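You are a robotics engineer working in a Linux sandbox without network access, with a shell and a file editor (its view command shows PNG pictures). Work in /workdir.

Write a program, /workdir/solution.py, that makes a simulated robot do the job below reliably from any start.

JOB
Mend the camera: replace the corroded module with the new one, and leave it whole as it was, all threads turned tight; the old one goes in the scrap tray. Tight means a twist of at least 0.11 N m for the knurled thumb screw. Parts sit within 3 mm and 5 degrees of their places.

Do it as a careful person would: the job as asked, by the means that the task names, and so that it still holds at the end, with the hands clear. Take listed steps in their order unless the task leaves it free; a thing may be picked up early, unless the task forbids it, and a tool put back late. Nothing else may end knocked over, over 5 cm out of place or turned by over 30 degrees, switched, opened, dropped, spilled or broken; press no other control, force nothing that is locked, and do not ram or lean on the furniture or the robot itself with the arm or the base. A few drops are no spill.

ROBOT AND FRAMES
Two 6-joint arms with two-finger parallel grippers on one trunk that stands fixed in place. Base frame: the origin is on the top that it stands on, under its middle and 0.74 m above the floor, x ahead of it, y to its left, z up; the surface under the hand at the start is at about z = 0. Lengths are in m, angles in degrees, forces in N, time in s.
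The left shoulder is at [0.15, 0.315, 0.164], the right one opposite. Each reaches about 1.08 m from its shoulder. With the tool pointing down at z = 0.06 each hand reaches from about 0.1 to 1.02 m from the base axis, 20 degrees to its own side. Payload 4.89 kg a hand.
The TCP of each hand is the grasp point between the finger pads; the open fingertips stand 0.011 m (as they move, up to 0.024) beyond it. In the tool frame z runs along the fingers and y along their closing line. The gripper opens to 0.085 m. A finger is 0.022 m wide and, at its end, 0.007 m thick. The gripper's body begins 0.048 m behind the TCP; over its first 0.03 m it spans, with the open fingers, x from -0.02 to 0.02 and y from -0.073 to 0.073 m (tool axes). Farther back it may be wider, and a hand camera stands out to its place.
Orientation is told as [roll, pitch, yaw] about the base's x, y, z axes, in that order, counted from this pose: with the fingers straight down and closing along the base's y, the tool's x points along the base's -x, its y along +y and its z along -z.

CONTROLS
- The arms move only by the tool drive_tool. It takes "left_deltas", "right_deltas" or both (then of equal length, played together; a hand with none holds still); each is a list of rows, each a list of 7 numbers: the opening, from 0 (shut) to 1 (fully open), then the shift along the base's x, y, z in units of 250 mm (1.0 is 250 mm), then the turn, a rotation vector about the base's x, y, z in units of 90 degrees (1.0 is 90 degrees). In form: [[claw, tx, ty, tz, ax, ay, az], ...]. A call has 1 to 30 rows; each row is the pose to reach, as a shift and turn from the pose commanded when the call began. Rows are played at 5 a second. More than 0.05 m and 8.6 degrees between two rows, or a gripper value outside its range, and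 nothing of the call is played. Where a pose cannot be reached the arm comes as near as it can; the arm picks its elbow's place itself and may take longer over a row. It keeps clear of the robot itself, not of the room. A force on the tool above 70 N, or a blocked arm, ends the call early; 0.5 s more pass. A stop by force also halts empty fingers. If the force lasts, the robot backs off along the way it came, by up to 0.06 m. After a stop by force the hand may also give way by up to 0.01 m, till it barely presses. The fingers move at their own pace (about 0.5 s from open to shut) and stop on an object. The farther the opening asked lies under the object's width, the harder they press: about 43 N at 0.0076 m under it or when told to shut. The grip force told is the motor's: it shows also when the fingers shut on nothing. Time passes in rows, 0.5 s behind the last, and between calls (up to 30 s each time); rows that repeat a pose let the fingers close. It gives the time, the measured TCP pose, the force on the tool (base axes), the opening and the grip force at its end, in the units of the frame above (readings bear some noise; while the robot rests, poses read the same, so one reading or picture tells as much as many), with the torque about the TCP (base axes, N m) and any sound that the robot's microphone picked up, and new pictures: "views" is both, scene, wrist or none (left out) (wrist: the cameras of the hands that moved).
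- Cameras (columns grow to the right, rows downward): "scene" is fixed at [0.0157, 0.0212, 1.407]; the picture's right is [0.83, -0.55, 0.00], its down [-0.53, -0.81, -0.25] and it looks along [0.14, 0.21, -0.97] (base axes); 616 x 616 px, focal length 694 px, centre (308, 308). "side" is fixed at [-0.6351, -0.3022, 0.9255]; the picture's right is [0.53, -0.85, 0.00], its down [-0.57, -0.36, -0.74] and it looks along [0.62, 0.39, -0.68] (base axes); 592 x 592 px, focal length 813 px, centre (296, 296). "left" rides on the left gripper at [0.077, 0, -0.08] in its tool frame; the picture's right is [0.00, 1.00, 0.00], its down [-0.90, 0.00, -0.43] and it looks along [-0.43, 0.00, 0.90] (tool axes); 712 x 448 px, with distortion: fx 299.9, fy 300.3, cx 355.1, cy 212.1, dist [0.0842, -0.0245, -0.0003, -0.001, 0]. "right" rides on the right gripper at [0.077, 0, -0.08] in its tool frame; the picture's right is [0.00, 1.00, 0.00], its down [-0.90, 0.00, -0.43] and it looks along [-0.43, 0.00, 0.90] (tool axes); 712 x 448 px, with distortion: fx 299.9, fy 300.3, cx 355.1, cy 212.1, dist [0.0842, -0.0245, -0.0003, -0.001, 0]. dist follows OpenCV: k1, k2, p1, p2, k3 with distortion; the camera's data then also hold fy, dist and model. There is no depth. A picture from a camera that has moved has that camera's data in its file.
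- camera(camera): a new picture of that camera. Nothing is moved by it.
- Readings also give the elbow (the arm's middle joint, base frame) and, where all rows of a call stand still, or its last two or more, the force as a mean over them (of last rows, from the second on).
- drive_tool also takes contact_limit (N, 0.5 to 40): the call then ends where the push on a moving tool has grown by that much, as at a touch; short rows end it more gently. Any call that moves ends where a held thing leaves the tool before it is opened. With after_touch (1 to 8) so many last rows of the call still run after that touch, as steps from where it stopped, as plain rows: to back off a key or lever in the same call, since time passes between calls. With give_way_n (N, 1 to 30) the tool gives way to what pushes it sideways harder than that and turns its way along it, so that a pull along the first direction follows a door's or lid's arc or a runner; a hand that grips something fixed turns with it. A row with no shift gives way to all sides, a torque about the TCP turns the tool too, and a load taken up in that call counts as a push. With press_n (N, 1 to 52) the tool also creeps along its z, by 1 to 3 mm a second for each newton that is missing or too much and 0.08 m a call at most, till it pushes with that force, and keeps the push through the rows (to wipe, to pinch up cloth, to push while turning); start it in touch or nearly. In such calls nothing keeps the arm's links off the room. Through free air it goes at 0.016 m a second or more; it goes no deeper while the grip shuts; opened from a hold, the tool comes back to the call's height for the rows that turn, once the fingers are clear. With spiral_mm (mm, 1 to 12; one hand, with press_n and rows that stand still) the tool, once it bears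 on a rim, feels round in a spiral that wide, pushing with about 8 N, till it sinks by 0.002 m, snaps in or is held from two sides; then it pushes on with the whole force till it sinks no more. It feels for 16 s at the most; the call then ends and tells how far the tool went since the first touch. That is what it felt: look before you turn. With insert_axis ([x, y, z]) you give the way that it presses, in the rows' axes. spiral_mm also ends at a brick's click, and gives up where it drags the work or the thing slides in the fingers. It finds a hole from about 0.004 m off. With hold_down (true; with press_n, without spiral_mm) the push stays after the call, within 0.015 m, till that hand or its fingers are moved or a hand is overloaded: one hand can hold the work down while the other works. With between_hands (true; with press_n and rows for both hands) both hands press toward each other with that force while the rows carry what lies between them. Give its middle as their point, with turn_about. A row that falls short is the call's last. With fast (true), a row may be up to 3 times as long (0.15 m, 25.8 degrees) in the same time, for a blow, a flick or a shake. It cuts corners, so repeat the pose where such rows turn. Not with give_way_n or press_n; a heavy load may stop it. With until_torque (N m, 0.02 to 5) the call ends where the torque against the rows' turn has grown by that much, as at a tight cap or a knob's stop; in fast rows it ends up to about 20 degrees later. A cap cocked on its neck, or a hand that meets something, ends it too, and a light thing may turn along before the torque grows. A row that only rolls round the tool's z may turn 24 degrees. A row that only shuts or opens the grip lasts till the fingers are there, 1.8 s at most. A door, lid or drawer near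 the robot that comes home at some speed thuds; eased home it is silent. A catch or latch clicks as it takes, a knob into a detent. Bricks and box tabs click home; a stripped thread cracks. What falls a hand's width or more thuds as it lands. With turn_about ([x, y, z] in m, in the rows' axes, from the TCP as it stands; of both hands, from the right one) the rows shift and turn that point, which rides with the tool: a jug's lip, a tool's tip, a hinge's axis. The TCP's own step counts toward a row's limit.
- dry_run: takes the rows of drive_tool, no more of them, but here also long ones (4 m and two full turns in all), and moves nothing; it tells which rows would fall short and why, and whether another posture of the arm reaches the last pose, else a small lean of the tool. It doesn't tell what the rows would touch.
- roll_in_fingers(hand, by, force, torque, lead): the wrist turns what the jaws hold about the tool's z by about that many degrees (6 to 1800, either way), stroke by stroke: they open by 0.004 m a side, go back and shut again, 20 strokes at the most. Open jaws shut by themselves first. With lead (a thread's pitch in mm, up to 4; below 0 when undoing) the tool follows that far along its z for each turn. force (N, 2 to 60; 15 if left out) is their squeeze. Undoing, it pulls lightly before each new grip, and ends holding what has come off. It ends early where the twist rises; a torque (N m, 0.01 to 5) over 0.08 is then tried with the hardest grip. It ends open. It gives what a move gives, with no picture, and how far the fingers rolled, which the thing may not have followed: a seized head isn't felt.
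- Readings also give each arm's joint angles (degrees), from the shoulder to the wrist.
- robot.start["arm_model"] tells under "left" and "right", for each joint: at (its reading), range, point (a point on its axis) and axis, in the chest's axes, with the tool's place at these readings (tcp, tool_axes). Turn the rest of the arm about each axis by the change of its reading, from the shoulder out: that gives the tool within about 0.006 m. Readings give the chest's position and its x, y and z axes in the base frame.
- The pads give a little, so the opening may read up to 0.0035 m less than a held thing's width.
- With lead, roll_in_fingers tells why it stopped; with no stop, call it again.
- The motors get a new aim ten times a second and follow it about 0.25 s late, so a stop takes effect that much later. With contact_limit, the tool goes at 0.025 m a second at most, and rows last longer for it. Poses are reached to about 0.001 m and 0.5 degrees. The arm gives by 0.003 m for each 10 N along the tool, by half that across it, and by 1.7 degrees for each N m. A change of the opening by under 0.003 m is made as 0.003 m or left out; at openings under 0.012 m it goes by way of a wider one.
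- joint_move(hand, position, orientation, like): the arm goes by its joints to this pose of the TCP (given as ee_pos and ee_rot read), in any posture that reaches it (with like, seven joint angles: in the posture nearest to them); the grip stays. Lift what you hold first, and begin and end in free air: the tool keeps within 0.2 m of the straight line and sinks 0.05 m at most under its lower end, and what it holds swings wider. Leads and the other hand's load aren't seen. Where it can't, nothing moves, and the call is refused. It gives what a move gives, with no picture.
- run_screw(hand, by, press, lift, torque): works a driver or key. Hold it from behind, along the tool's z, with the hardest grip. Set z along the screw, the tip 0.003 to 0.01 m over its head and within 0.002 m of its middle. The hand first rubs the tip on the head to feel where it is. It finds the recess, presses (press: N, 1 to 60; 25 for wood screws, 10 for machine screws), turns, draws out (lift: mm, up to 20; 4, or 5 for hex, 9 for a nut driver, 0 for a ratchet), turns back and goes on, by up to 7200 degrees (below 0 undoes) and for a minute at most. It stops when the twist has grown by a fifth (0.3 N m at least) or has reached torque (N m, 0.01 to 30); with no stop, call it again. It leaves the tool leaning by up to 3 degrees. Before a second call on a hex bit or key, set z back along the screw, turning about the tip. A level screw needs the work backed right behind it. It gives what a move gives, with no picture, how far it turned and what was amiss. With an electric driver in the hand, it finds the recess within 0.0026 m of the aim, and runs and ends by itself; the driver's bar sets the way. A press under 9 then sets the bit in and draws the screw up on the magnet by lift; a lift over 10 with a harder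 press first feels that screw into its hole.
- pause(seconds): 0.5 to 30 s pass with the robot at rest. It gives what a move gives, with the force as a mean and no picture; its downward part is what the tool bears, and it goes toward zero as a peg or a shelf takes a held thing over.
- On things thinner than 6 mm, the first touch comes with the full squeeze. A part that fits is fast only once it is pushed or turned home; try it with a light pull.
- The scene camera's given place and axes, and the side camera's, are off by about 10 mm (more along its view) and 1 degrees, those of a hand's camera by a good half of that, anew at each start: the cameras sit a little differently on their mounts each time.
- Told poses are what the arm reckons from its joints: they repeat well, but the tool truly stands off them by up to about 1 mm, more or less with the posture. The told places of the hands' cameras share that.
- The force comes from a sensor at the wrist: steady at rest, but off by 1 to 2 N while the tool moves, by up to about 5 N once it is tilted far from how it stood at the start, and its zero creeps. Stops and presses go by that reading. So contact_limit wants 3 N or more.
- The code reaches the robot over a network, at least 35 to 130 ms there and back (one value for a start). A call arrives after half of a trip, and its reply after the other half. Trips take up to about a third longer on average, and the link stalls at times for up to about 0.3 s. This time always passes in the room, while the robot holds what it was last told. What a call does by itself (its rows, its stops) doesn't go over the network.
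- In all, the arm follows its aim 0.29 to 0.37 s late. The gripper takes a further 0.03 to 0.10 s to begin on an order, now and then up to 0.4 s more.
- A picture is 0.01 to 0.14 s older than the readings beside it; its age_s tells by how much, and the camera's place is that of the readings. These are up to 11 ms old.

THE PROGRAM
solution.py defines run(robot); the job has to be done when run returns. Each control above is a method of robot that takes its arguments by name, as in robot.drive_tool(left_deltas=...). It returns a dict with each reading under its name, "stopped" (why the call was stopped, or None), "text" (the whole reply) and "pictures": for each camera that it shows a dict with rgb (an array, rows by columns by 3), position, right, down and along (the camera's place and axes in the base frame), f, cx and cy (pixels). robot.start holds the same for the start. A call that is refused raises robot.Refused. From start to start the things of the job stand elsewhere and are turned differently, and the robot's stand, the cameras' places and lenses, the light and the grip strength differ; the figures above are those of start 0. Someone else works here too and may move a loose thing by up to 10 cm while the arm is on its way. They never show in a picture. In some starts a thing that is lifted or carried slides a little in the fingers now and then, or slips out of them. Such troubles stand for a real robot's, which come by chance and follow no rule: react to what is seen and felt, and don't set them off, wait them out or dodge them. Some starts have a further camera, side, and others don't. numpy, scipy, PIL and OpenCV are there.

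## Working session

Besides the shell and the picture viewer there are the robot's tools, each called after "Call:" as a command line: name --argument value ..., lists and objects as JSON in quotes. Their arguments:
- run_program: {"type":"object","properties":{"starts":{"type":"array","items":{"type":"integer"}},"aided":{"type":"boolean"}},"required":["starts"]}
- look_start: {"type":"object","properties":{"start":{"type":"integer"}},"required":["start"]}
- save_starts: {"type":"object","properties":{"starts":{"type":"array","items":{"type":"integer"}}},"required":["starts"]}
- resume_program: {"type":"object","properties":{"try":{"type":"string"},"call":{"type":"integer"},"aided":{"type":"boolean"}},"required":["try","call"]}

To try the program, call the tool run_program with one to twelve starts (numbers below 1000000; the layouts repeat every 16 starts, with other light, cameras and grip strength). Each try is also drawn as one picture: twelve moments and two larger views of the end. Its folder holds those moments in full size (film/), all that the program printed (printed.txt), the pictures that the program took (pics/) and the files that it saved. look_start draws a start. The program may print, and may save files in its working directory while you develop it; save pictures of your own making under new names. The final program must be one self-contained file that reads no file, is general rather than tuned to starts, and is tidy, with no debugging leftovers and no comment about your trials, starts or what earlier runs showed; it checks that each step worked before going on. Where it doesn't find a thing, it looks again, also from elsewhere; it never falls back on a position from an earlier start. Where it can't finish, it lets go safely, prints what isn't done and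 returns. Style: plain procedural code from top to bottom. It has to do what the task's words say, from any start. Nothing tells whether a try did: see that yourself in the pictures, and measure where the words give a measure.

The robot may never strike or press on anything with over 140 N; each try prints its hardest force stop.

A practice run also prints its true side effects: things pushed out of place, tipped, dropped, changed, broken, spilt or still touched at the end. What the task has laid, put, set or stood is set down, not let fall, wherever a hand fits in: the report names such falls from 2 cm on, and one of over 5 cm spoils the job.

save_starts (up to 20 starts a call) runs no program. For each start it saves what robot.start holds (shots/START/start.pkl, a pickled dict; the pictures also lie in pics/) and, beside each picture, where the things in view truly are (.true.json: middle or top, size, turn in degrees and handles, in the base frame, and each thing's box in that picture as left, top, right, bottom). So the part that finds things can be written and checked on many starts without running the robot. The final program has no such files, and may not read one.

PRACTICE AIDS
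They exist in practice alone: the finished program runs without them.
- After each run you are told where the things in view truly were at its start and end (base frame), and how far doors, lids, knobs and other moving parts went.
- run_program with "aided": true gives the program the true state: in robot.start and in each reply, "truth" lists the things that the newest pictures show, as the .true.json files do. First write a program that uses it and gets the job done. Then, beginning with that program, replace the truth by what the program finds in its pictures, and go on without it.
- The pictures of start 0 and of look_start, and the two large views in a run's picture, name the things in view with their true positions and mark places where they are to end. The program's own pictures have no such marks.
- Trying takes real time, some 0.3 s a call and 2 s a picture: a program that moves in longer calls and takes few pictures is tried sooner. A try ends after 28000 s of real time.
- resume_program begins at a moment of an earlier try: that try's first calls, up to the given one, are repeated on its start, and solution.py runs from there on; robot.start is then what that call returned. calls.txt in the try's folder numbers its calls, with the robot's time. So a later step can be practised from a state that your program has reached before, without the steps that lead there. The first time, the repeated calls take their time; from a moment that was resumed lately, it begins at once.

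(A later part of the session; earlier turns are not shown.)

```bash
cd /workdir && wc -l dev/p*.py && cat dev/mk.sh && cat dev/mocks.sh && ls dev && ls bak | tail -20
```

```text
  397 dev/p1.py
  353 dev/p2.py
 1210 dev/p3.py
   13 dev/plug.py
 1973 total
#!/bin/bash
cd /workdir/dev; cat p1.py p2.py p3.py "$@" > ../solution.py; python3 -m py_compile ../solution.py && wc -l ../solution.py
#!/bin/bash
export OMP_NUM_THREADS=1; cd /workdir
(timeout 570 python3 dev/mock.py 0 1 2 3 4 5 6 7 "$@" > /tmp/m1.txt 2>&1 &  timeout 570 python3 dev/mock.py 8 9 10 11 12 13 14 15 "$@" > /tmp/m2.txt 2>&1; wait); cat /tmp/m1.txt /tmp/m2.txt | sed 's/Not done.*//; s/Mishap: /M:/g; s/np.float64//g' | cut -c1-${W:-260}
_resume.py
ba.py
bench.py
drops.py
dry_lim.pkl
e1.py
e10.py
e2.py
e3.py
e4.py
e5.py
e6.py
e7.py
e8.py
e9.py
ed.py
guess.py
h.py
harness.py
held.py
k1.py
k2.py
k3.py
kin.py
l1.py
l2.py
l3.py
l4.py
lib0.py
loc.py
log.sh
loop.py
m1.npy
m1z.npy
mk.sh
mock.py
mocks.sh
mont.py
p1.py
p2.py
p3.py
plug.py
raket.py
res.py
scr.py
shape.py
shot.py
t1.py
t2.py
t3.py
t4.py
tw.py
v1.py
vis.py
x1.py
x2.py
x3.py
x4.py
x5.py
p1_037.py
p1_039.py
p1_043.py
p2.py
p2_020.py
p2_021.py
p2_025.py
p2_035.py
p2_037.py
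p2_039.py
p2_043.py
p3.py
p3_020.py
p3_021.py
p3_025.py
p3_035.py
p3_037.py
p3_039.py
p3_043.py
p3_047.py
```

```bash
cd /workdir && sed -n 1,480p dev/p3.py
```

```text
# ---------------------------------------------------------------- moving

STILL, HIGH = (0, 0, 0), 0.41


def play(steps, **options):
    """Drive the working hand by steps (opening, shift, turn). True if it went all the way."""
    hand = S.hand
    rows = [[float(x) for x in (width / OPEN, *np.divide(shift, 0.25), *np.divide(turn, 90))]
            for width, shift, turn in steps]
    try:
        S.reply = S.robot.drive_tool(**{hand + '_deltas': rows}, **options)
    except S.robot.Refused as refusal:
        raise Trouble('a move was refused (%s)' % refusal)
    whole = not S.reply['stopped'] and 'out of reach' not in S.reply['text']
    S.caution = min(S.caution + 0.004 * ('would meet' in S.reply['text']), 0.008)
    S.width[hand], S.snapped = steps[-1][0], S.snapped or 'snap' in S.reply['text']
    _, shift, turn = steps[-1]
    if whole:
        S.aim[hand] = nudged(S.aim[hand], shift, turn)
    elif "on the row's line" in S.reply['text'] and norm(shift) > 0:
        share = np.clip((measured(hand) - S.aim[hand])[:3, 3] @ shift / norm(shift) ** 2, 0, 1)
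        S.aim[hand] = nudged(S.aim[hand], share * shift, share * turn)
    else:
        S.aim[hand] = measured(hand)
    if S.held and opening() < S.held.width - 0.004:
        name, S.last_seen[S.held.name] = S.held.name, held_pose()
        S.held = None
        raise Trouble('the %s slipped out of the fingers' % name)
    return whole


def opening():
    return S.reply[S.hand + '_gripper_width']


def held_pose():
    return measured(S.hand) @ S.held.in_tool


def force():
    return np.array(S.reply[S.hand + '_force'])


def set_fingers(width):
    play([(width, STILL, STILL)] * 3)


def follow(poses, width=None, **options):
    """Drive through these poses, one to a row."""
    width = S.width[S.hand] if width is None else width
    poses = list(poses) + [poses[-1]]
    while poses:
        steps = []
        while poses and len(steps) < 30 and (not steps or norm(steps[-1][2]) < 110):
            steps.append((width, *difference(S.aim[S.hand], poses.pop(0))))
        if not play(steps, **options):
            return False
    return True


def straight(T, step=0.02, **options):
    """Drive to T in a straight line, by at most this step a row. True if it got there."""
    start = S.aim[S.hand]
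    shift, turn = difference(start, T)
    count = int(max(norm(shift) / step, norm(turn) / 6)) + 1
    return follow([nudged(start, shift * k / count, turn * k / count) for k in range(1, count + 1)], **options)


def shift_by(shift, step=0.02, **options):
    return straight(nudged(S.aim[S.hand], shift), step, **options)


def resync():
    """Take out half of what the hand, hanging free, stands off from its aim."""
    shift, turn = difference(S.aim[S.hand], measured(S.hand))
    S.aim[S.hand] = nudged(S.aim[S.hand], shift / 2, turn / 2)


def go(T, width=None):
    """Bring the working hand to T by a clear way."""
    hand = S.hand
    width = S.width[hand] if width is None else width
    end = inverse(hand, T)
    if end is None:
        raise Trouble('a pose is out of the reach of the %s arm' % hand)
    resync()
    load = carried(S.held.name, S.held.in_tool) if S.held else ()
    stops = route(hand, joints_now(hand), end, S.held.width if S.held else max(width, opening()), load)
    S.trail[hand] += stops
    for start, stop in zip(stops, stops[1:]):
        way, poses = [forward(hand, joints)[0] for joints in between(hand, start, stop)], [S.aim[hand]]
        for this, ahead in zip(way, way[1:] + [None]):
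            if ahead is None or not close(poses[-1], ahead, 0.036, 7):
                poses.append(this)
        if not follow(poses[1:], width):
            raise Trouble('the %s arm was held up on its way' % hand)
        resync()


def take_over(hand):
    """Make this the working hand; the other one gets out of its way."""
    if hand != S.hand:
        go(forward(S.hand, S.parked[S.hand])[0])
        S.hand = hand
    if hand not in S.mount:
        survey_board()
    move_board(S.boards[hand])


def perch(hand, heading):
    return pose(S.base[hand] * (1, 1, 0) + apply(pose(yaw=heading), (0.35, 0, HIGH)), heading) @ FINGERS_DOWN


def plan_parking(hand):
    """A pose high up in which this arm leaves the board to the other one."""
    column = balls_along(S.things['board'][:3, 3], S.things['board'][:3, 3] + 0.6 * UP, 0.05)
    options = []
    for T in [measured(hand)] + [perch(hand, heading) for heading in range(0, 360, 20)]:
        joints = inverse(hand, T)
        if joints is not None:
            room = np.minimum([apart(balls, column) for balls in arm_balls(hand, joints, OPEN)[2:]], 0.2)
            cost = -20 * (room.min() + room[-1]) - 3 * min(norm(T[:3, 3] - S.base[other(hand)]), 1.1)
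            options.append((cost, [(T, OPEN, ())], joints))
    joints = choose(options, hands=[hand])[1]
    return joints_now(hand) if joints is None else joints


# ---------------------------------------------------------------- looking

def turned(T, span=360, step=20):
    return [pose(yaw=turn) @ T for turn in range(0, span, step)]


RESTS = {
    **{name: turned(pose((0, 0, 0.015), pitch=90)) + turned(pose((0, 0, 0.021)), 180) for name in MODULES},
    **{name: turned(pose((0, 0, 0.008), pitch=90)) + [pose((0, 0, 0.015), pitch=180)] for name in SCREWS},
    'shroud': [np.eye(4)] + turned(pose((0, 0, 0.025), pitch=90)), 'ring': [np.eye(4)],
    'cover': turned(np.eye(4), 180), 'tray': turned(np.eye(4), 180)}
FIXED = ('table', 'wall', 'board', 'holders', 'unseen')
SURE = 0.55


def photo(camera=None):
    camera = camera or S.hand
    return view_of(S.robot.camera(camera=camera)['pictures'][camera], camera)


def look_at(point, distance, yaw=None, unlike=()):
    """A picture of this point, from another side than those pictures. None if no hand can get there.

    With a yaw, it is taken by the working hand from about that side.
    """
    sight_line = [balls_along((0.077, 0, -0.08), (0.012, 0, distance - 0.05), 0.008)]
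    options = []
    for turn in range(0, 360, 15):
        for pitch, roll in ((0, 0), (20, 0), (-20, 0), (0, 20), (0, -20), (40, 0), (-40, 0)):
            T = backed(pose(point, turn, pitch, roll) @ FINGERS_DOWN, distance)
            cost = (abs(pitch) + abs(roll)) / 40 + (0 if yaw is None else abs(wrapped(turn - yaw)) / 25)
            cost += sum(max(3 - 14 * norm(apply(T, sight_line[0][0, :3]) - view.told[:3, 3]), 0) for view in unlike)
            options.append((cost, [(T, OPEN, sight_line)], T))
    hand, T, _ = choose(options, ('cover', 'shroud', 'tray'), [S.hand] + [other(S.hand)] * (yaw is None), 30)
    if T is None:
        return None
    if hand != S.hand:
        take_over(hand)
    go(T, OPEN)
    return photo()


def move_board(T):
    """Put the board at T, with all that belongs to it."""
    change = T @ inv(S.things['board'])
    for name in [name for name in S.things if name in FIXED or seated(name)]:
        S.things[name] = change @ S.things[name]


def assembly():
    """The names and the solids of the board and of the parts that sit on it."""
    names = ['board'] + [name for name in SEATS if seated(name)]
    return names, [s for name in names for s in placed(MODELS[name], inv(S.things['board']) @ S.things[name])]


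def survey_board():
    """Measure the board and how the working hand's camera sits, from high up and then from nearby."""
    views = []
    for distance, yaws in ((0.34, (0, 120, 240)), (0.15, (270, 180, 90, 0))):
        for k, yaw in enumerate(yaws):
            point = apply(S.things['board'], (0.06 if k % 2 else -0.06, 0, 0.02))
            views.append(look_at(point, distance, yaw_of(S.things['board']) + yaw))
        views = [view for view in views if view is not None]
        names, solids = assembly()
        backs, guesses = [], []
        for view in views:
            back = backdrop(view, names)
            _, T = climb([back], solids, S.things['board'], UPRIGHT, 0.004 if S.hand in S.mount else 0.016, 6)
            if likeness(back, solids, T) > SURE:
                backs.append(back)
                guesses.append(T)
        T, share = refine(backs, solids, S.things['board'], FLAT, guesses) if len(backs) > 1 else (None, 0)
        if share < 0.4:
            S.mount.pop(S.hand, None)
            raise Trouble('the camera on its board could not be made out')
        move_board(T)
        if 'unseen' in S.things:
            survey_table(views)
    S.boards[S.hand] = S.things['board']
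    for view in views:
        update_map(backdrop(view))


def facing(views, T):
    """T or T turned end for end, whichever suits the two holders beside the board."""
    backs = [backdrop(view, ('holders',)) for view in views]
    return max((T, T @ pose(yaw=180)), key=lambda T: sum(gain(back, MODELS['holders'], T) for back in backs))


def survey_table(views):
    """Find the leaflet behind the board, the tray and the new module, as far as these pictures show them."""
    move_board(facing(views, S.things['board']))
    backs, solids = [backdrop(view, ('leaflet',)) for view in views], MODELS['leaflet']
    starts = [S.things['board'] @ pose((x, y, 0), turn)
              for x in (-0.15, 0, 0.15) for y in (0.25, 0.35) for turn in (-20, 0, 20)]
    best, T = max((climb(backs, solids, T, FLAT, 0.04, 5) for T in starts), key=lambda result: result[0])
    beside = [T @ pose(apply(pose(yaw=turn), (0.02, 0, 0))) for turn in range(0, 360, 90)]
    if best > 5000 and all(sum(gain(back, solids, T) for back in backs) < best - 300 for T in beside):
        S.things['leaflet'] = T
        del S.things['unseen']
    for name in ('tray', 'new module'):
        found = [entry for view in views for entry in sightings(name, backdrop(view, (name,)), SURE)]
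        if found:
            S.things[name] = max(found, key=lambda entry: entry[0])[1]


def board_guesses():
    """Where the board may be: by the pictures of the start, then by looking round a little with each hand."""
    solids, views = MODELS['board'] + placed(MODELS['cover'], pose((0, 0, SEATS['cover']))), S.first_views
    for swing, hand in product((30, -30, 0), SIDES):
        S.things = {'stand': np.eye(4)}
        found = [entry for view in views for entry in detect(backdrop(view), solids, turned(np.eye(4), 180, 30))]
        like, T = max(found, key=lambda entry: entry[0], default=(0, None))
        if like > SURE:
            yield facing(views, T)
        S.hand = hand
        go(forward(hand, S.parked[hand] + (swing, 0, 0, 0, 0, -swing))[0], OPEN)
        views = [photo(), photo('scene')]


def find_bench():
    """Find and measure the board, and leave it to the nearer arm."""
    for hand in SIDES:
        S.hand = hand
        shift_by(max(HIGH - S.aim[hand][2, 3], 0) * UP, 0.035)
        S.parked[hand] = joints_now(hand)
    for T in board_guesses():
        S.things.update({name: T for name in FIXED})
        S.things.update({name: seat(name) for name in SEATS if name != 'new module'})
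        near, far = S.hands = sorted(SIDES, key=lambda hand: norm(S.base[hand] - T[:3, 3]))
        S.hand, S.map_centre, S.map = near, T[:3, 3], np.zeros(MAP_SIDE ** 2, int)
        try:
            survey_board()
        except Trouble as trouble:
            print('Looking again:', trouble)
            go(forward(near, S.parked[near])[0])
            continue
        S.parked[near] = joints_now(near)
        S.parked[far] = plan_parking(far)
        S.parked[near] = plan_parking(near)
        if np.abs(S.parked[far] - joints_now(far)).max() > 3:
            S.hand = far
            take_over(near)
        return
    raise Trouble('the camera was not found')


def fitted(name, back, T, step):
    """The likeness and the pose of a thing that is roughly at T. A screw mirrors too much for one picture to place."""
    if name not in SCREWS:
        free = FLAT[:2] if name in ROUND and abs(T[2, 2]) > 0.99 else FLAT
        _, T = climb([back], MODELS[name], T, free, step)
        T, _ = refine([back], MODELS[name], T, free)
    return likeness(back, MODELS[name], T), T


def sightings(name, back, least):
    """Where this picture shows the thing resting on the table, with at least that likeness, as (likeness, pose)."""
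    room = surroundings(S.hand, (name, 'table', 'unseen'))
    found = [fitted(name, back, T, 0.002) for like, T in detect(back, MODELS[name], RESTS[name]) if like > least - 0.15]
    return [(like, T) for like, T in found
            if like > least and distances(room, np.array([[*T[:2, 3], 0.006, 0]])).min() > -0.003]


def resting(name, T, place, turns):
    """Poses of the thing as it is at T, but level, standing on this place and turned by these angles."""
    upward = T[2, :3] * (np.abs(T[2, :3]) == np.abs(T[2, :3]).max())
    if name in ROUND:
        upward = T[2, :3] * ((0, 0, 1) if abs(T[2, 2]) > 0.7 else (1, 1, 0))
    tilt = np.cross(T[:3, :3] @ upward / norm(upward), UP)
    level = nudged(T, -T[:3, 3], np.degrees(np.arcsin(norm(tilt))) * tilt / max(norm(tilt), 1e-9))
    level[2, 3] -= corners_of(name, level)[:, 2].min()
    return [pose(place, turn) @ level for turn in turns]


def levelled(name, T):
    return resting(name, T, T[:3, 3] * (1, 1, 0), [0])[0]


def note(name, T):
    """Note that the thing is at T. Of the ways round that look alike, it is taken to have turned the least."""
    before = S.things.get(name, S.last_seen.get(name, T))
    step = 2 if name in ROUND else 90 if name in MODULES and before[:3, 2] @ T[:3, 2] > 0.97 else 180
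    alike = [T @ pose(yaw=turn) for turn in range(0, 360, 15 if name in SCREWS else step)]
    S.things[name] = min(alike, key=lambda T: norm(difference(before, T)[1]))
    S.traced.pop(name, None)


def sight(name, view):
    """Note where this picture shows the thing: where it is expected, or else anywhere. True if it does.

    Of a part that the hand has traced from its seat, the place is known better than a picture can tell.
    """
    back = backdrop(view, (name,))
    like, T = fitted(name, back, S.things[name], 0.003)
    if like < SURE + 0.1 and name not in SCREWS:
        like, T = max([(like, T)] + sightings(name, back, SURE + 0.1), key=lambda entry: entry[0])
    if like < SURE:
        return False
    if name not in S.traced or not close(T, S.things[name], 0.0035, 4):
        note(name, T)
    update_map(backdrop(view))
    return True


def lose(name):
    if name in S.things:
        S.last_seen[name] = S.things.pop(name)
    S.traced.pop(name, None)


def attitudes(name):
    """Ways in which a thing may have come to lie."""
    if name in ('cover', 'tray'):
        return turned(np.eye(4), 180, 15)
    if name in SCREWS:
        return turned(pose(pitch=90)) + [pose(pitch=180)]
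    return [pose(yaw=turn, pitch=tilt) @ pose(yaw=spin) for tilt in (0, 30, 60, 90, 120)
            for turn in range(0, 360 if tilt else 1, 30) for spin in range(0, 1 if name in ROUND else 180, 45)]


def borne(name, T):
    """True if a thing at T would neither float nor stick in another one. The base has a well at its middle."""
    corners, room = corners_of(name, T), surroundings(S.hand, ('unseen',))
    gap = (distances(room, np.c_[corners, np.zeros(len(corners))]).min(1) + room.berths).min()
    if name in SCREWS:
        return -0.005 < gap < 0.005 or close(T, seat(name), 0.003, 181)
    return -0.006 < gap < 0.014 or norm((T - seat('cover'))[:2, 3]) < 0.035 and 0.02 < T[2, 3] < 0.08


def right_way_round(name, backs, solids, T):
    """Tell the ends of a round part apart: the shroud's by their widths, the ring's by the lamps on its top."""
    ways = [judged(backs, solids, T @ pose(pitch=turn)) for turn in (0, 180)]
    if name == 'shroud':
        return max(ways, key=lambda entry: entry[0])
    lamps, vote = disc(None, 26, 0, 0, edge='rim').edge, 0
    for back in backs:
        to_camera = inv(eye(back.view)) @ T
        toward = inv(to_camera)[2, 3] / norm(to_camera[:3, 3])
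        spots = pixels(back.view, apply(to_camera, lamps + 0.005 * np.sign(toward) * UP))
        columns, rows = np.clip(np.round(spots), 0, np.array(back.known.shape[::-1]) - 1).astype(int).T
        green = back.view.suits[COLOURS.index('green'), rows, columns].astype(float)
        vote += toward ** 3 * ((0.8 - green) * back.known[rows, columns]).mean()
    return ways[int(vote < 0)]


def plug_way_round(backs, solids, T):
    """A module at T or a quarter turn from it, whichever has its plug where the pictures show cream colour."""
    def cream(T):
        return sum((back.view.suits[COLOURS.index('cream')][paint(back.view, solids, T)[0] == 0] - 0.35).sum()
                   for back in backs)

    return max((T, T @ pose(yaw=90)), key=cream)


def locate(name, views, point):
    """How surely, and where, these pictures show a thing that lies anyhow near this point."""
    backs, free = [backdrop(view) for view in views], UPRIGHT if name in SCREWS else FREE
    for back in backs if name not in SCREWS else ():
        back.usual[~back.known], back.known = 0.6, ~back.hidden
    middle = pose(middle_of(MODELS[name]))
    solids = placed(MODELS[name], inv(middle))
    found = [fit_freely(backs, solids, [nudged(T, place) for T in attitudes(name)], free)
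             for place in gathered(backs, solids, point)]
    if name in SEATS and norm((seat(name)[:3, 3] - point)[:2]) < 0.1:
        home = seat(name) @ middle
        found += [judged(backs, solids, home, free), fit_freely(backs, solids, [home], free)]
    if name in ('shroud', 'ring'):
        found = [right_way_round(name, backs, solids, T) for _, T in found]
    if name in MODULES:
        found = [(sure, plug_way_round(backs, solids, T)) for sure, T in found]
    found = [(sure, T @ inv(middle)) for sure, T in found]
    return max([(sure, T) for sure, T in found if borne(name, T)], key=lambda entry: entry[0], default=(0, None))


def examine(name, point):
    """Look at this place from three sides, and note how the thing lies there. True if it is there."""
    for _ in range(2):
        point, views = np.array([*point[:2], 0.03]), []
        for _ in range(3):
            views += filter(None, [look_at(point, 0.13, unlike=views)])
        sure, T = locate(name, views, point) if len(views) > 1 else (0, None)
        if sure < SURE - 0.15 or norm((T[:3, 3] - point)[:2]) < 0.05:
            break
        point = T[:3, 3]
    if sure < SURE:
        return False
    rests, within = [levelled(name, T)], 0.004 if name in SCREWS else 0.0025
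    if name in SEATS:
        turn = yaw_of(inv(seat(name)) @ T)
        rests.append(seat(name) @ pose(yaw=turn if name in ROUND else 180 * round(turn / 180)))
    note(name, next((rest for rest in rests if close(rest, T, within, 6 if name in MODULES else 2.5)), T))
    return True


def search(name):
    """Look for a thing: where it was last, where the scene camera suggests, then all over the table."""
    lose(name)
    last = S.last_seen.get(name, S.things['board'])[:3, 3] * (1, 1, 0)
    if name in S.last_seen and examine(name, last):
        return
    hints = [T[:3, 3] for _, T in sightings(name, backdrop(photo('scene')), SURE)]
    grid = [apply(S.things['board'], (x, y, 0))
            for x in np.arange(-0.48, 0.5, 0.16) for y in np.arange(-0.21, 0.4, 0.16)]
    for point in hints + sorted(grid, key=lambda point: norm(point - last)):
        view = look_at(point, 0.24)
        found = [] if view is None else sightings(name, backdrop(view), SURE - 0.2)
        like, T = max(found, key=lambda entry: entry[0], default=(0, None))
        if found and examine(name, T[:3, 3]):
            return
        if like > SURE + 0.2 and name not in SCREWS:
            return note(name, T)
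    raise Trouble('the %s was not found' % name)


def look_again(name):
    """Make sure of where a thing is, by a look from nearby."""
    before = S.things.get(name)
    view = None if before is None else look_at(before[:3, 3], 0.17)
    if before is None or (view is not None and not (sight(name, view) and close(before, S.things[name], 0.02, 30))):
        search(name)


# ---------------------------------------------------------------- the thumb screws

LOOSE, FIRM = HEAD + 0.011, HEAD - 0.009
OVER_HEAD, TIGHT = 0.0275, 0.17


def swing_round(point):
    """A hand that can turn a screw at this point, and the widest run of poses for it, anticlockwise."""
    for least in (11, 5):
        for hand in S.hands:
            room, runs, before = surroundings(hand, ('cover', *SCREWS)), [[]], None
            for yaw in range(0, 720, 12):
                T = pose(point, yaw) @ FINGERS_DOWN
                if crowding(room, hand, T, LOOSE) == np.inf:
                    runs.append([])
                    continue
                wrist = inverse(hand, T)[5]
                if runs[-1] and abs(wrist - before) > 20:
                    runs.append([])
                runs[-1].append(T)
                before = wrist
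            run = max(runs, key=len)
            if len(run) >= least:
                spare = max(len(run) - 25, 0)
                return hand, run[spare // 2:][:25]
    raise Trouble('a thumb screw is out of reach')
```

```bash
cd /workdir && sed -n 480,860p dev/p3.py
```

```text
def reach_screw(name):
    """Put the open fingers round this screw's head. Gives the poses between which the hand may turn."""
    take_over(swing_round(seat(name)[:3, 3] + OVER_HEAD * UP)[0])
    hand, run = swing_round(seat(name)[:3, 3] + OVER_HEAD * UP)
    entry = choose([(0, [(backed(T, 0.055), LOOSE, ())], k) for k, T in enumerate(run)], hands=[hand])[1]
    if entry is None or hand != S.hand:
        raise Trouble('the %s is out of reach' % name)
    go(backed(run[entry], 0.055), LOOSE)
    if not (straight(backed(run[entry], 0.025)) and straight(run[entry], 0.004, contact_limit=8)):
        raise Trouble('the fingers do not fit round the %s' % name)
    return SimpleNamespace(name=name, first=run[0], span=12 * (len(run) - 1), at=12 * entry)


def roll(screw, to, width, rise=0, **options):
    """Turn the hand about the screw to this angle within its run. True if it got there."""
    name, start, by = screw.name, S.aim[S.hand], to - screw.at
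    undone = np.clip(S.undone[name] + by * (width == FIRM), 0, THREAD)
    shift = np.r_[screw.first[:2, 3], SEATS[name] + OVER_HEAD + PITCH * undone / 360 + rise] - start[:3, 3]
    count = int(abs(by) / 23.5) + 1
    steps = [(width, shift * k / count, UP * by * k / count) for k in (0, *range(count + 1))]
    whole = play(steps, **options)
    now = to if whole else screw.at + by / 2 + wrapped(yaw_of(S.aim[S.hand]) - yaw_of(start) - by / 2)
    if width == FIRM:
        if abs(opening() - HEAD) > 0.003:
            lose(name)
            raise Trouble('the fingers missed the %s' % name)
        S.undone[name] += now - screw.at
        S.things[name] = seat(name)
    screw.at = now
    return whole


def leave_screw():
    set_fingers(LOOSE)
    shift_by(0.055 * UP)


def feel_screw(screw):
    """Pinch the head from two sides, which tells more exactly than pictures where the board is."""
    for at in (screw.at, 0 if screw.at > screw.span / 2 else screw.span):
        at = screw.at + np.clip(at - screw.at, -90, 90)
        if not (roll(screw, at, LOOSE) and roll(screw, at, FIRM)):
            raise Trouble('the hand is held up at a thumb screw')
        tool = measured(S.hand)
        screw.first = nudged(screw.first, tool[:3, 1] * (tool[:3, 1] @ (tool - screw.first)[:3, 3]) * (1, 1, 0))
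    felt = S.felt[S.hand, screw.name] = screw.first[:3, 3] * (1, 1, 0)
    left, right = (S.felt.get((S.hand, name)) for name in SCREWS)
    board = S.things['board']
    if left is not None and right is not None:
        board = pose(yaw=np.degrees(np.arctan2(*(right - left)[1::-1])))
    S.boards[S.hand] = nudged(board, felt - apply(board, (SCREWS[screw.name], 0, 0)))
    move_board(S.boards[S.hand])


def undo_screw(name):
    """Turn a thumb screw off its thread, and leave it standing in its hole."""
    screw = reach_screw(name)
    if not S.undone[name]:
        feel_screw(screw)
    for extra in range(0, 1801, 360):
        while S.undone[name] < THREAD + extra:
            if not (roll(screw, 0, LOOSE) and roll(screw, screw.span, FIRM)):
                raise Trouble('the %s does not turn' % name)
        low = S.aim[S.hand]
        free = shift_by(0.004 * UP, 0.001, contact_limit=6) and abs(opening() - HEAD) < 0.003
        straight(low)
        if free:
            S.undone[name] = THREAD
            return leave_screw()
    raise Trouble('the %s does not come off' % name)


def twist():
    return S.reply[S.hand + '_torque'][2]


def twist_home(screw):
    """Turn a screw on in small steps till it is tight. False if it turns easily."""
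    roll(screw, min(screw.span, max(screw.at, 130)), LOOSE)
    idle = []
    for _ in range(3):
        set_fingers(LOOSE)
        idle.append(twist())
    readings = [0, 0]
    while screw.at > 5 and (len(readings) < 14 or np.mean(readings[-4:]) > 0.04):
        roll(screw, screw.at - (5 if readings[-1] < TIGHT - 0.04 else 2), FIRM)
        readings.append(twist() - np.mean(idle))
        if min(readings[-2:]) >= TIGHT or np.mean(readings[-8:]) >= TIGHT - 0.035 and len(readings) > 10:
            print('The %s is tightened to %.2f N m.' % (screw.name, np.sort(readings)[-2]))
            return True
    return False


def tighten_screw(name):
    """Run a thumb screw down its thread, stroke by stroke, and twist it tight."""
    if not seated(name):
        bring(name, 'seat')
    screw = reach_screw(name)
    for _ in range(60):
        if not roll(screw, screw.span, LOOSE):
            raise Trouble('the hand is held up at the %s' % name)
        if not roll(screw, 0, FIRM, -0.0005, until_torque=0.07) and S.undone[name] < THREAD / 3 and twist_home(screw):
            S.undone[name] = 0
            return leave_screw()
        if S.undone[name] < -900:
            break
    S.undone[name] = THREAD
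    S.things[name] = seat(name)
    raise Trouble('the %s does not take its thread' % name)


# ---------------------------------------------------------------- the parts

ROUND_GRIPS = {'cover': (0.058, 0.011), 'shroud': (0.050, 0.011), 'ring': (0.038, 0.002)}
CARRY, HOVER, GIVE = 0.082, 0.06, 0.0003
PECKS = np.array([apply(pose(yaw=turn), (0.0012 * k, 0, 0)) for k in (1, 2) for turn in range(0, 360, 60 // k)])


def grips(name):
    """Ways to hold a part: its lean from the part's axis, the tool in the part's frame, the width, a cost."""
    found = []

    def add(yaw, across, along, lean, width, cost, twist=0):
        frame = pose(yaw=yaw) @ pose((across, 0, along), pitch=lean) @ pose(yaw=twist)
        for side in (0, 180):
            tool = backed(frame @ pose(yaw=side) @ FINGERS_DOWN, fingertips(width))
            found.append(SimpleNamespace(yaw=yaw, lean=lean, tool=tool, width=width, cost=cost))

    if name in SCREWS:
        for lean, across, along in ((35, 2.2, 4), (45, 1, 5.5), (55, -0.5, 6.7), (70, -3, 9), (90, -5, 9.5),
                                    (110, -3, 9), (135, 1, 12.5), (160, -2, 9.7), (180, 0, 12), (180, 4, 12)):
            for yaw in range(0, 360, 15):
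                add(yaw, across / 1000, along / 1000, lean, HEAD, (lean > 55) + (across > 3) + (lean != 45) / 2)
        return found
    if name in ROUND_GRIPS:
        width, height = ROUND_GRIPS[name]
        for yaw in range(0, 360, 15):
            crosswise = 1.5 * abs(np.sin(np.radians(yaw))) * (name == 'cover')  # the camera would see little of it
            add(yaw, 0, height + 0.003 * (yaw >= 180), 0, width, 2 * (yaw >= 180) + crosswise)
            for lean in (20,) if name == 'cover' else (20, 45, 135):
                sine = np.sin(np.radians(lean))
                along = height + 0.011 * sine if lean < 90 else {'shroud': 0.004, 'ring': 0}[name]
                add(yaw, -0.007 * sine, along, lean, width, 3)
        return found
    for yaw in range(0, 360, 90):
        for lean in (0, 7, 14, 35, 40, 45, 50, 55, 65, 75, 90, 105, 120, 135):
            across = np.interp(lean, (0, 15, 30, 45, 60, 90, 135), (0, -4, -4, -5, -7, -9, -5)) / 1000
            along = np.interp(lean, (0, 30, 45, 60, 90, 135), (-8, -4.5, -2.5, -1, -5, -6)) / 1000
            add(yaw, across, along, lean, 0.030, min(lean / 7, 1.5) if lean < 15 else 0.7 + abs(lean - 45) / 100)
        add(yaw, 0, -0.004, 0, 0.030, 3)
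    for yaw in range(0, 360, 15):
        for lean in (30, 45, 60, 75, 90):
            sine = np.sin(np.radians(lean))
            add(yaw, -0.004 * sine, 0.0045 + 0.011 * sine, lean, 0.013, 1.4)
        add(yaw, -0.005, 0, 90, 0.042, 2.2, twist=90)
    return found


GRIPS = {name: grips(name) for name in SEATS}


def open_for(width):
    return width + (0.016 if width > 0.045 else 0.011)


def raised(name, T):
    """The part at T, lifted to where it is carried."""
    return nudged(T, max(CARRY - corners_of(name, T)[:, 2].min(), 0.01) * UP)


def lift_of(name, T):
    """The shift by which a part at T is lifted. It leads away from the foot of an arm that stands close by."""
    away = min(((T[:3, 3] - base) * (1, 1, 0) for base in S.base.values()), key=norm)
    return (raised(name, T) - T)[:3, 3] + away * max(0.155 / norm(away) - 1, 0) * (T[2, 3] < 0.03)


def steady(name, T):
    """True if a part at T sits in its seat, or rests flat on the table."""
    return close(T, seat(name), 0.003, 181) and T[2, 2] > 0.999 or close(T, levelled(name, T), 0.001, 1)


def way_options(name, start, goals, to_seat):
    """Options for taking a part from start, from above, to one of the goals (cost, pose)."""
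    options, lift = [], lift_of(name, start)
    goals = [(cost, goal, raised(name, goal)) for cost, goal in goals]
    for grip in GRIPS[name]:
        tool, cant = start @ grip.tool, abs((start @ grip.tool)[2, 1])
        if tool[2, 2] > -0.4 or cant > {HEAD: 0.14, 0.030: 0.6}.get(grip.width, 0.95):
            continue
        if to_seat and grip.lean > (55 if name in SCREWS else 15):
            continue
        doubt = 3 * sum(close(tool, failed, 0.012, 20) for failed in S.bad_grips)
        doubt += 1.5 * (name in S.traced and S.traced[name].grip is not grip)  # going back alike cancels the errors
        wide, load = open_for(grip.width), carried(name, inv(grip.tool))
        taking = [(tool, wide, ()), (backed(tool, HOVER), wide, ()), (nudged(tool, lift), grip.width, load)]
        taking += [(nudged(tool, share * lift), grip.width, ()) for share in (0.2, 0.45) if lift[:2].any()]
        spin = pose(yaw=-grip.yaw if name in SCREWS else 0)
        for cost, goal, above in goals:
            end = goal @ spin @ grip.tool
            leaving = [(end, grip.width + 0.008, ()), (above @ spin @ grip.tool, grip.width, load),
                       (backed(end, HOVER), grip.width + 0.008, ())]
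            if to_seat and name in MODULES:
                leaving.append((nudged(end, -0.016 * UP), None, ()))
            low_camera = -2 * min(tool[2, 0], end[2, 0], 0) * (name in SCREWS)
            if end[2, 2] < -0.4:
                options.append((cost + grip.cost + cant + doubt + low_camera, taking + leaving, (grip, goal @ spin)))
    return options


def seat_goals(name):
    turns = [0] if name == 'cover' else range(0, 360, 15 if name in SCREWS else 30 if name in ROUND else 180)
    return [(1.5 * (turn > 0) * (name in ROUND_GRIPS), seat(name) @ pose(yaw=turn)) for turn in turns]


def tray_goals(start):
    """The old module set on the tray's floor the way it stands or lies now."""
    middle = S.things['tray'][:3, 3] + 0.004 * UP
    return [(0, T) for T in resting('old module', start, middle, range(0, 360, 30))]


def free_places(name, T, turns):
    """Goals (cost, pose) on bare table for a part that is now at T."""
    bare = cv2.distanceTransform((S.map > 0).reshape(MAP_SIDE, -1).astype(np.uint8), cv2.DIST_L2, 5) * MAP_CELL
    cells = np.arange(MAP_SIDE ** 2).reshape(MAP_SIDE, -1)[::4, ::4].ravel()
    points = map_points()[cells[bare.ravel()[cells] > 0.03]]
    room = surroundings(S.hand, (name, 'table', 'unseen'))
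    shunned = [(apply(S.things['board'], (x, 0, 0)), 0.11) for x in (-0.12, 0.12)]
    shunned += [(S.things[key][:3, 3], reach) for key, reach in (('new module', 0.2), ('tray', 0.15))
                if key in S.things and key != name and not seated(key)]
    shunned += [(S.base[hand] * (1, 1, 0), 0.26) for hand in SIDES] + [(place, 0.1) for place in S.bad_places]
    costs = 8 * norm(points - T[:3, 3], axis=1)
    for centre, reach in shunned:
        costs += 40 * np.maximum(reach - norm(points - centre, axis=1), 0)
    goals = []
    for shape in resting(name, T, STILL, turns):
        outline = corners_of(name, shape)[::5 if name in ROUND_GRIPS else 3] * (1, 1, 0)
        on_map = (points[:, None] + outline - S.map_centre).reshape(-1, 3) / MAP_CELL + MAP_SIDE // 2
        index = np.clip(np.round(on_map).astype(int), 0, MAP_SIDE - 1)
        spare = bare[index[:, 0], index[:, 1]].reshape(len(points), -1).min(1)
        total = costs + (60 * np.maximum(0.06 - spare, 0) if name in MODULES else 40 * np.maximum(0.03 - spare, 0))
        taken = []
        for k in np.argsort(total):
            balls = np.c_[points[k] + outline + 0.01 * UP, np.zeros(len(outline))]
            if spare[k] > 0.012 and all(norm(points[k] - place) > 0.05 for place in taken) \
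                    and distances(room, np.vstack([balls, [*points[k], 0]])).min() > 0.018:
                taken.append(points[k])
                goals.append((total[k], nudged(shape, points[k])))
                if len(taken) == 6:
                    break
    return sorted(goals, key=lambda goal: goal[0])


def stages(name, rest, goals, to_seat, hands):
    """Goals on the table, in this attitude, from which one of the hands can go on to one of these goals."""
    onward = ((cost + choose(way_options(name, stage, goals, to_seat), (name,), hands, 1)[2], stage)
              for cost, stage in free_places(name, rest, range(0, 360, 30)))
    return list(islice((stage for stage in onward if stage[0] < np.inf), 24))


def ways(name, where):
    """Ways to move a part on, the better first: the hands, their goals, and whether that is 'where' or a 'stage'.

    A part goes into its seat with the fingers pointing down, and onto the table upright. Where it can't from the
    way it lies, the goal is a stage from which it can, or failing that, one from which it can be stood up.
    A screw is held aslant, and lies on the table. One that stands on its head is set down so that it tips over.
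    """
    start = S.things[name]
    upright = pose(start[:3, 3], yaw_of(start))
    lying = start if start[2, 2] > -0.7 else start @ pose(pitch=90)
    if name in SCREWS:
        upright = lying = upright @ pose(pitch=-90)
    if name in SCREWS and start[2, 2] < -0.7:
        yield S.hands, [(cost, nudged(goal @ pose(pitch=-30), 0.009 * UP))
                        for cost, goal in free_places(name, lying, range(0, 360, 30))], 'stage'
    if where == 'seat':
        for hand in S.hands:
            if steady(name, start):
                yield [hand], seat_goals(name), where
            last_stages = stages(name, upright, seat_goals(name), True, [hand])
            yield [hand], last_stages, 'stage'
            first_stages = stages(name, lying, last_stages, False, [hand])
            yield [hand], first_stages, 'stage'
            beside_board = nudged(upright, (seat(name) - start)[:3, 3])
            yield [other(hand)], last_stages + stages(name, beside_board, seat_goals(name), True, [hand]), 'stage'
            yield [other(hand)], first_stages, 'stage'
        return
    turns = (0, 45, -45, 90, -90) if min(start[2, 2], upright[2, 2]) > 0.9 else range(0, 360, 30)
    goals = tray_goals(start) if where == 'tray' else free_places(name, upright, turns)
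    yield S.hands, goals, where
    yield S.hands, stages(name, upright if where == 'tray' else lying, goals, False, S.hands), 'stage'


def plan(name, where):
    """The hand, the grip, the goal and its kind for the next move of a part, or None."""
    for hands, goals, target in ways(name, where):
        hand, found, _ = choose(way_options(name, S.things[name], goals, target == 'seat'), (name,), hands)
        if found:
            return (hand, *found, target)
    return None


def rake_options(name):
    """Options for pinching a part anyhow, and for drawing it a little way along the table."""
    start, options = S.things[name], []
    for yaw in range(0, 360, 15):
        corners = corners_of(name, pose(yaw=-yaw) @ start)
        (x, y, z), (_, width, _) = (corners.min(0) + corners.max(0)) / 2, np.ptp(corners, axis=0)
        draw = apply(pose(yaw=yaw), (0.05, 0, 0.003))
        for lean, short, side in product((0, 25, 45, 60), (0, 0.005, 0.01), (0, 180)) if width < 0.07 else ():
            tips = (x + short - lean / 9000, y, max(corners[:, 2].min() + 0.003 + lean / 6000, z - 0.006))
            tool = backed(pose(yaw=yaw) @ pose(tips, pitch=lean) @ pose(yaw=side) @ FINGERS_DOWN, fingertips(width))
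            wide, load = open_for(width), carried(name, inv(tool) @ start)
            checks = [(tool, wide, ()), (backed(tool, HOVER), wide, ()), (nudged(tool, draw), wide, load),
                      (backed(nudged(tool, draw), HOVER), wide, ())]
            if not any(close(tool, failed, 0.012, 20) for failed in S.bad_grips):
                options.append((150 * short, checks, (tool, wide, draw)))
    return options


def rake(name):
    """Draw a part out of a corner in which no proper grip fits."""
    hand, found, _ = choose(rake_options(name), (name,))
    if found is None or seated(name) or not S.rakes_left:
        raise Trouble('there is no room to move the %s' % name)
    tool, wide, draw = found
    S.rakes_left -= 1
    S.bad_grips.append(tool)
    take_over(hand)
    go(backed(tool, HOVER), wide)
    lose(name)
    straight(tool, 0.004, contact_limit=6)
    set_fingers(0)
    shift_by(draw, 0.004, contact_limit=10)
    S.last_seen[name] = nudged(S.last_seen[name], (measured(hand) - tool)[:3, 3])
    set_fingers(wide)
    draw_back()


def pick(name, grip):
    """Take a part from the pose above it, and lift it."""
    start, from_seat = S.things[name], seated(name)
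    tool, plugged = start @ grip.tool, name in MODULES and from_seat
    traced = name in ROUND_GRIPS and (from_seat or name in S.traced and S.traced[name].hand == S.hand)
    lose(name)
    S.bad_grips.append(tool)
    straight(backed(tool, 0.022))
    if not straight(tool, 0.003, contact_limit=6) and not close(measured(S.hand), tool, 0.003, 3):
        raise Trouble('the fingers came down on something at the %s' % name)
    set_fingers(max(grip.width - 0.009, 0))
    if abs(opening() - grip.width) > 0.003:
        raise Trouble('the fingers missed the %s' % name)
    S.bad_grips.pop()
    in_tool = inv(measured(S.hand)) @ start
    in_tool[1, 3] = inv(grip.tool)[1, 3]
    if name in MODULES:
        in_tool[:3, :3] = grip.tool[:3, :3].T
    S.held = SimpleNamespace(name=name, hand=S.hand, grip=grip, width=opening(), in_tool=in_tool,
                             from_seat=from_seat, traced=traced)
    if name in SCREWS and from_seat:
        S.undone[name] = THREAD - 360  # till it has proved to be free
    lift, limit = lift_of(name, start), {} if plugged else {'contact_limit': 12}
    if not shift_by((0.026 if plugged else 0.016) * lift / lift[2], 0.002, **limit) or force()[2] < -12:
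        straight(tool, 0.004)
        S.held, S.things[name] = None, start
        raise Trouble('the %s is stuck' % name)
    if name in SCREWS:
        S.undone[name] = THREAD
    if not straight(nudged(tool, lift)):
        raise Trouble('the hand was held up while lifting the %s' % name)


def check_hold(view, finely):
    """See how the held part sits in the fingers. Go by that if it has slid, or is wanted finely and not traced.

    A part that comes from its seat is known to sit true, and so shows how far the camera errs.
    """
    held = S.held
    if held.name not in ROUND_GRIPS:
        return
```

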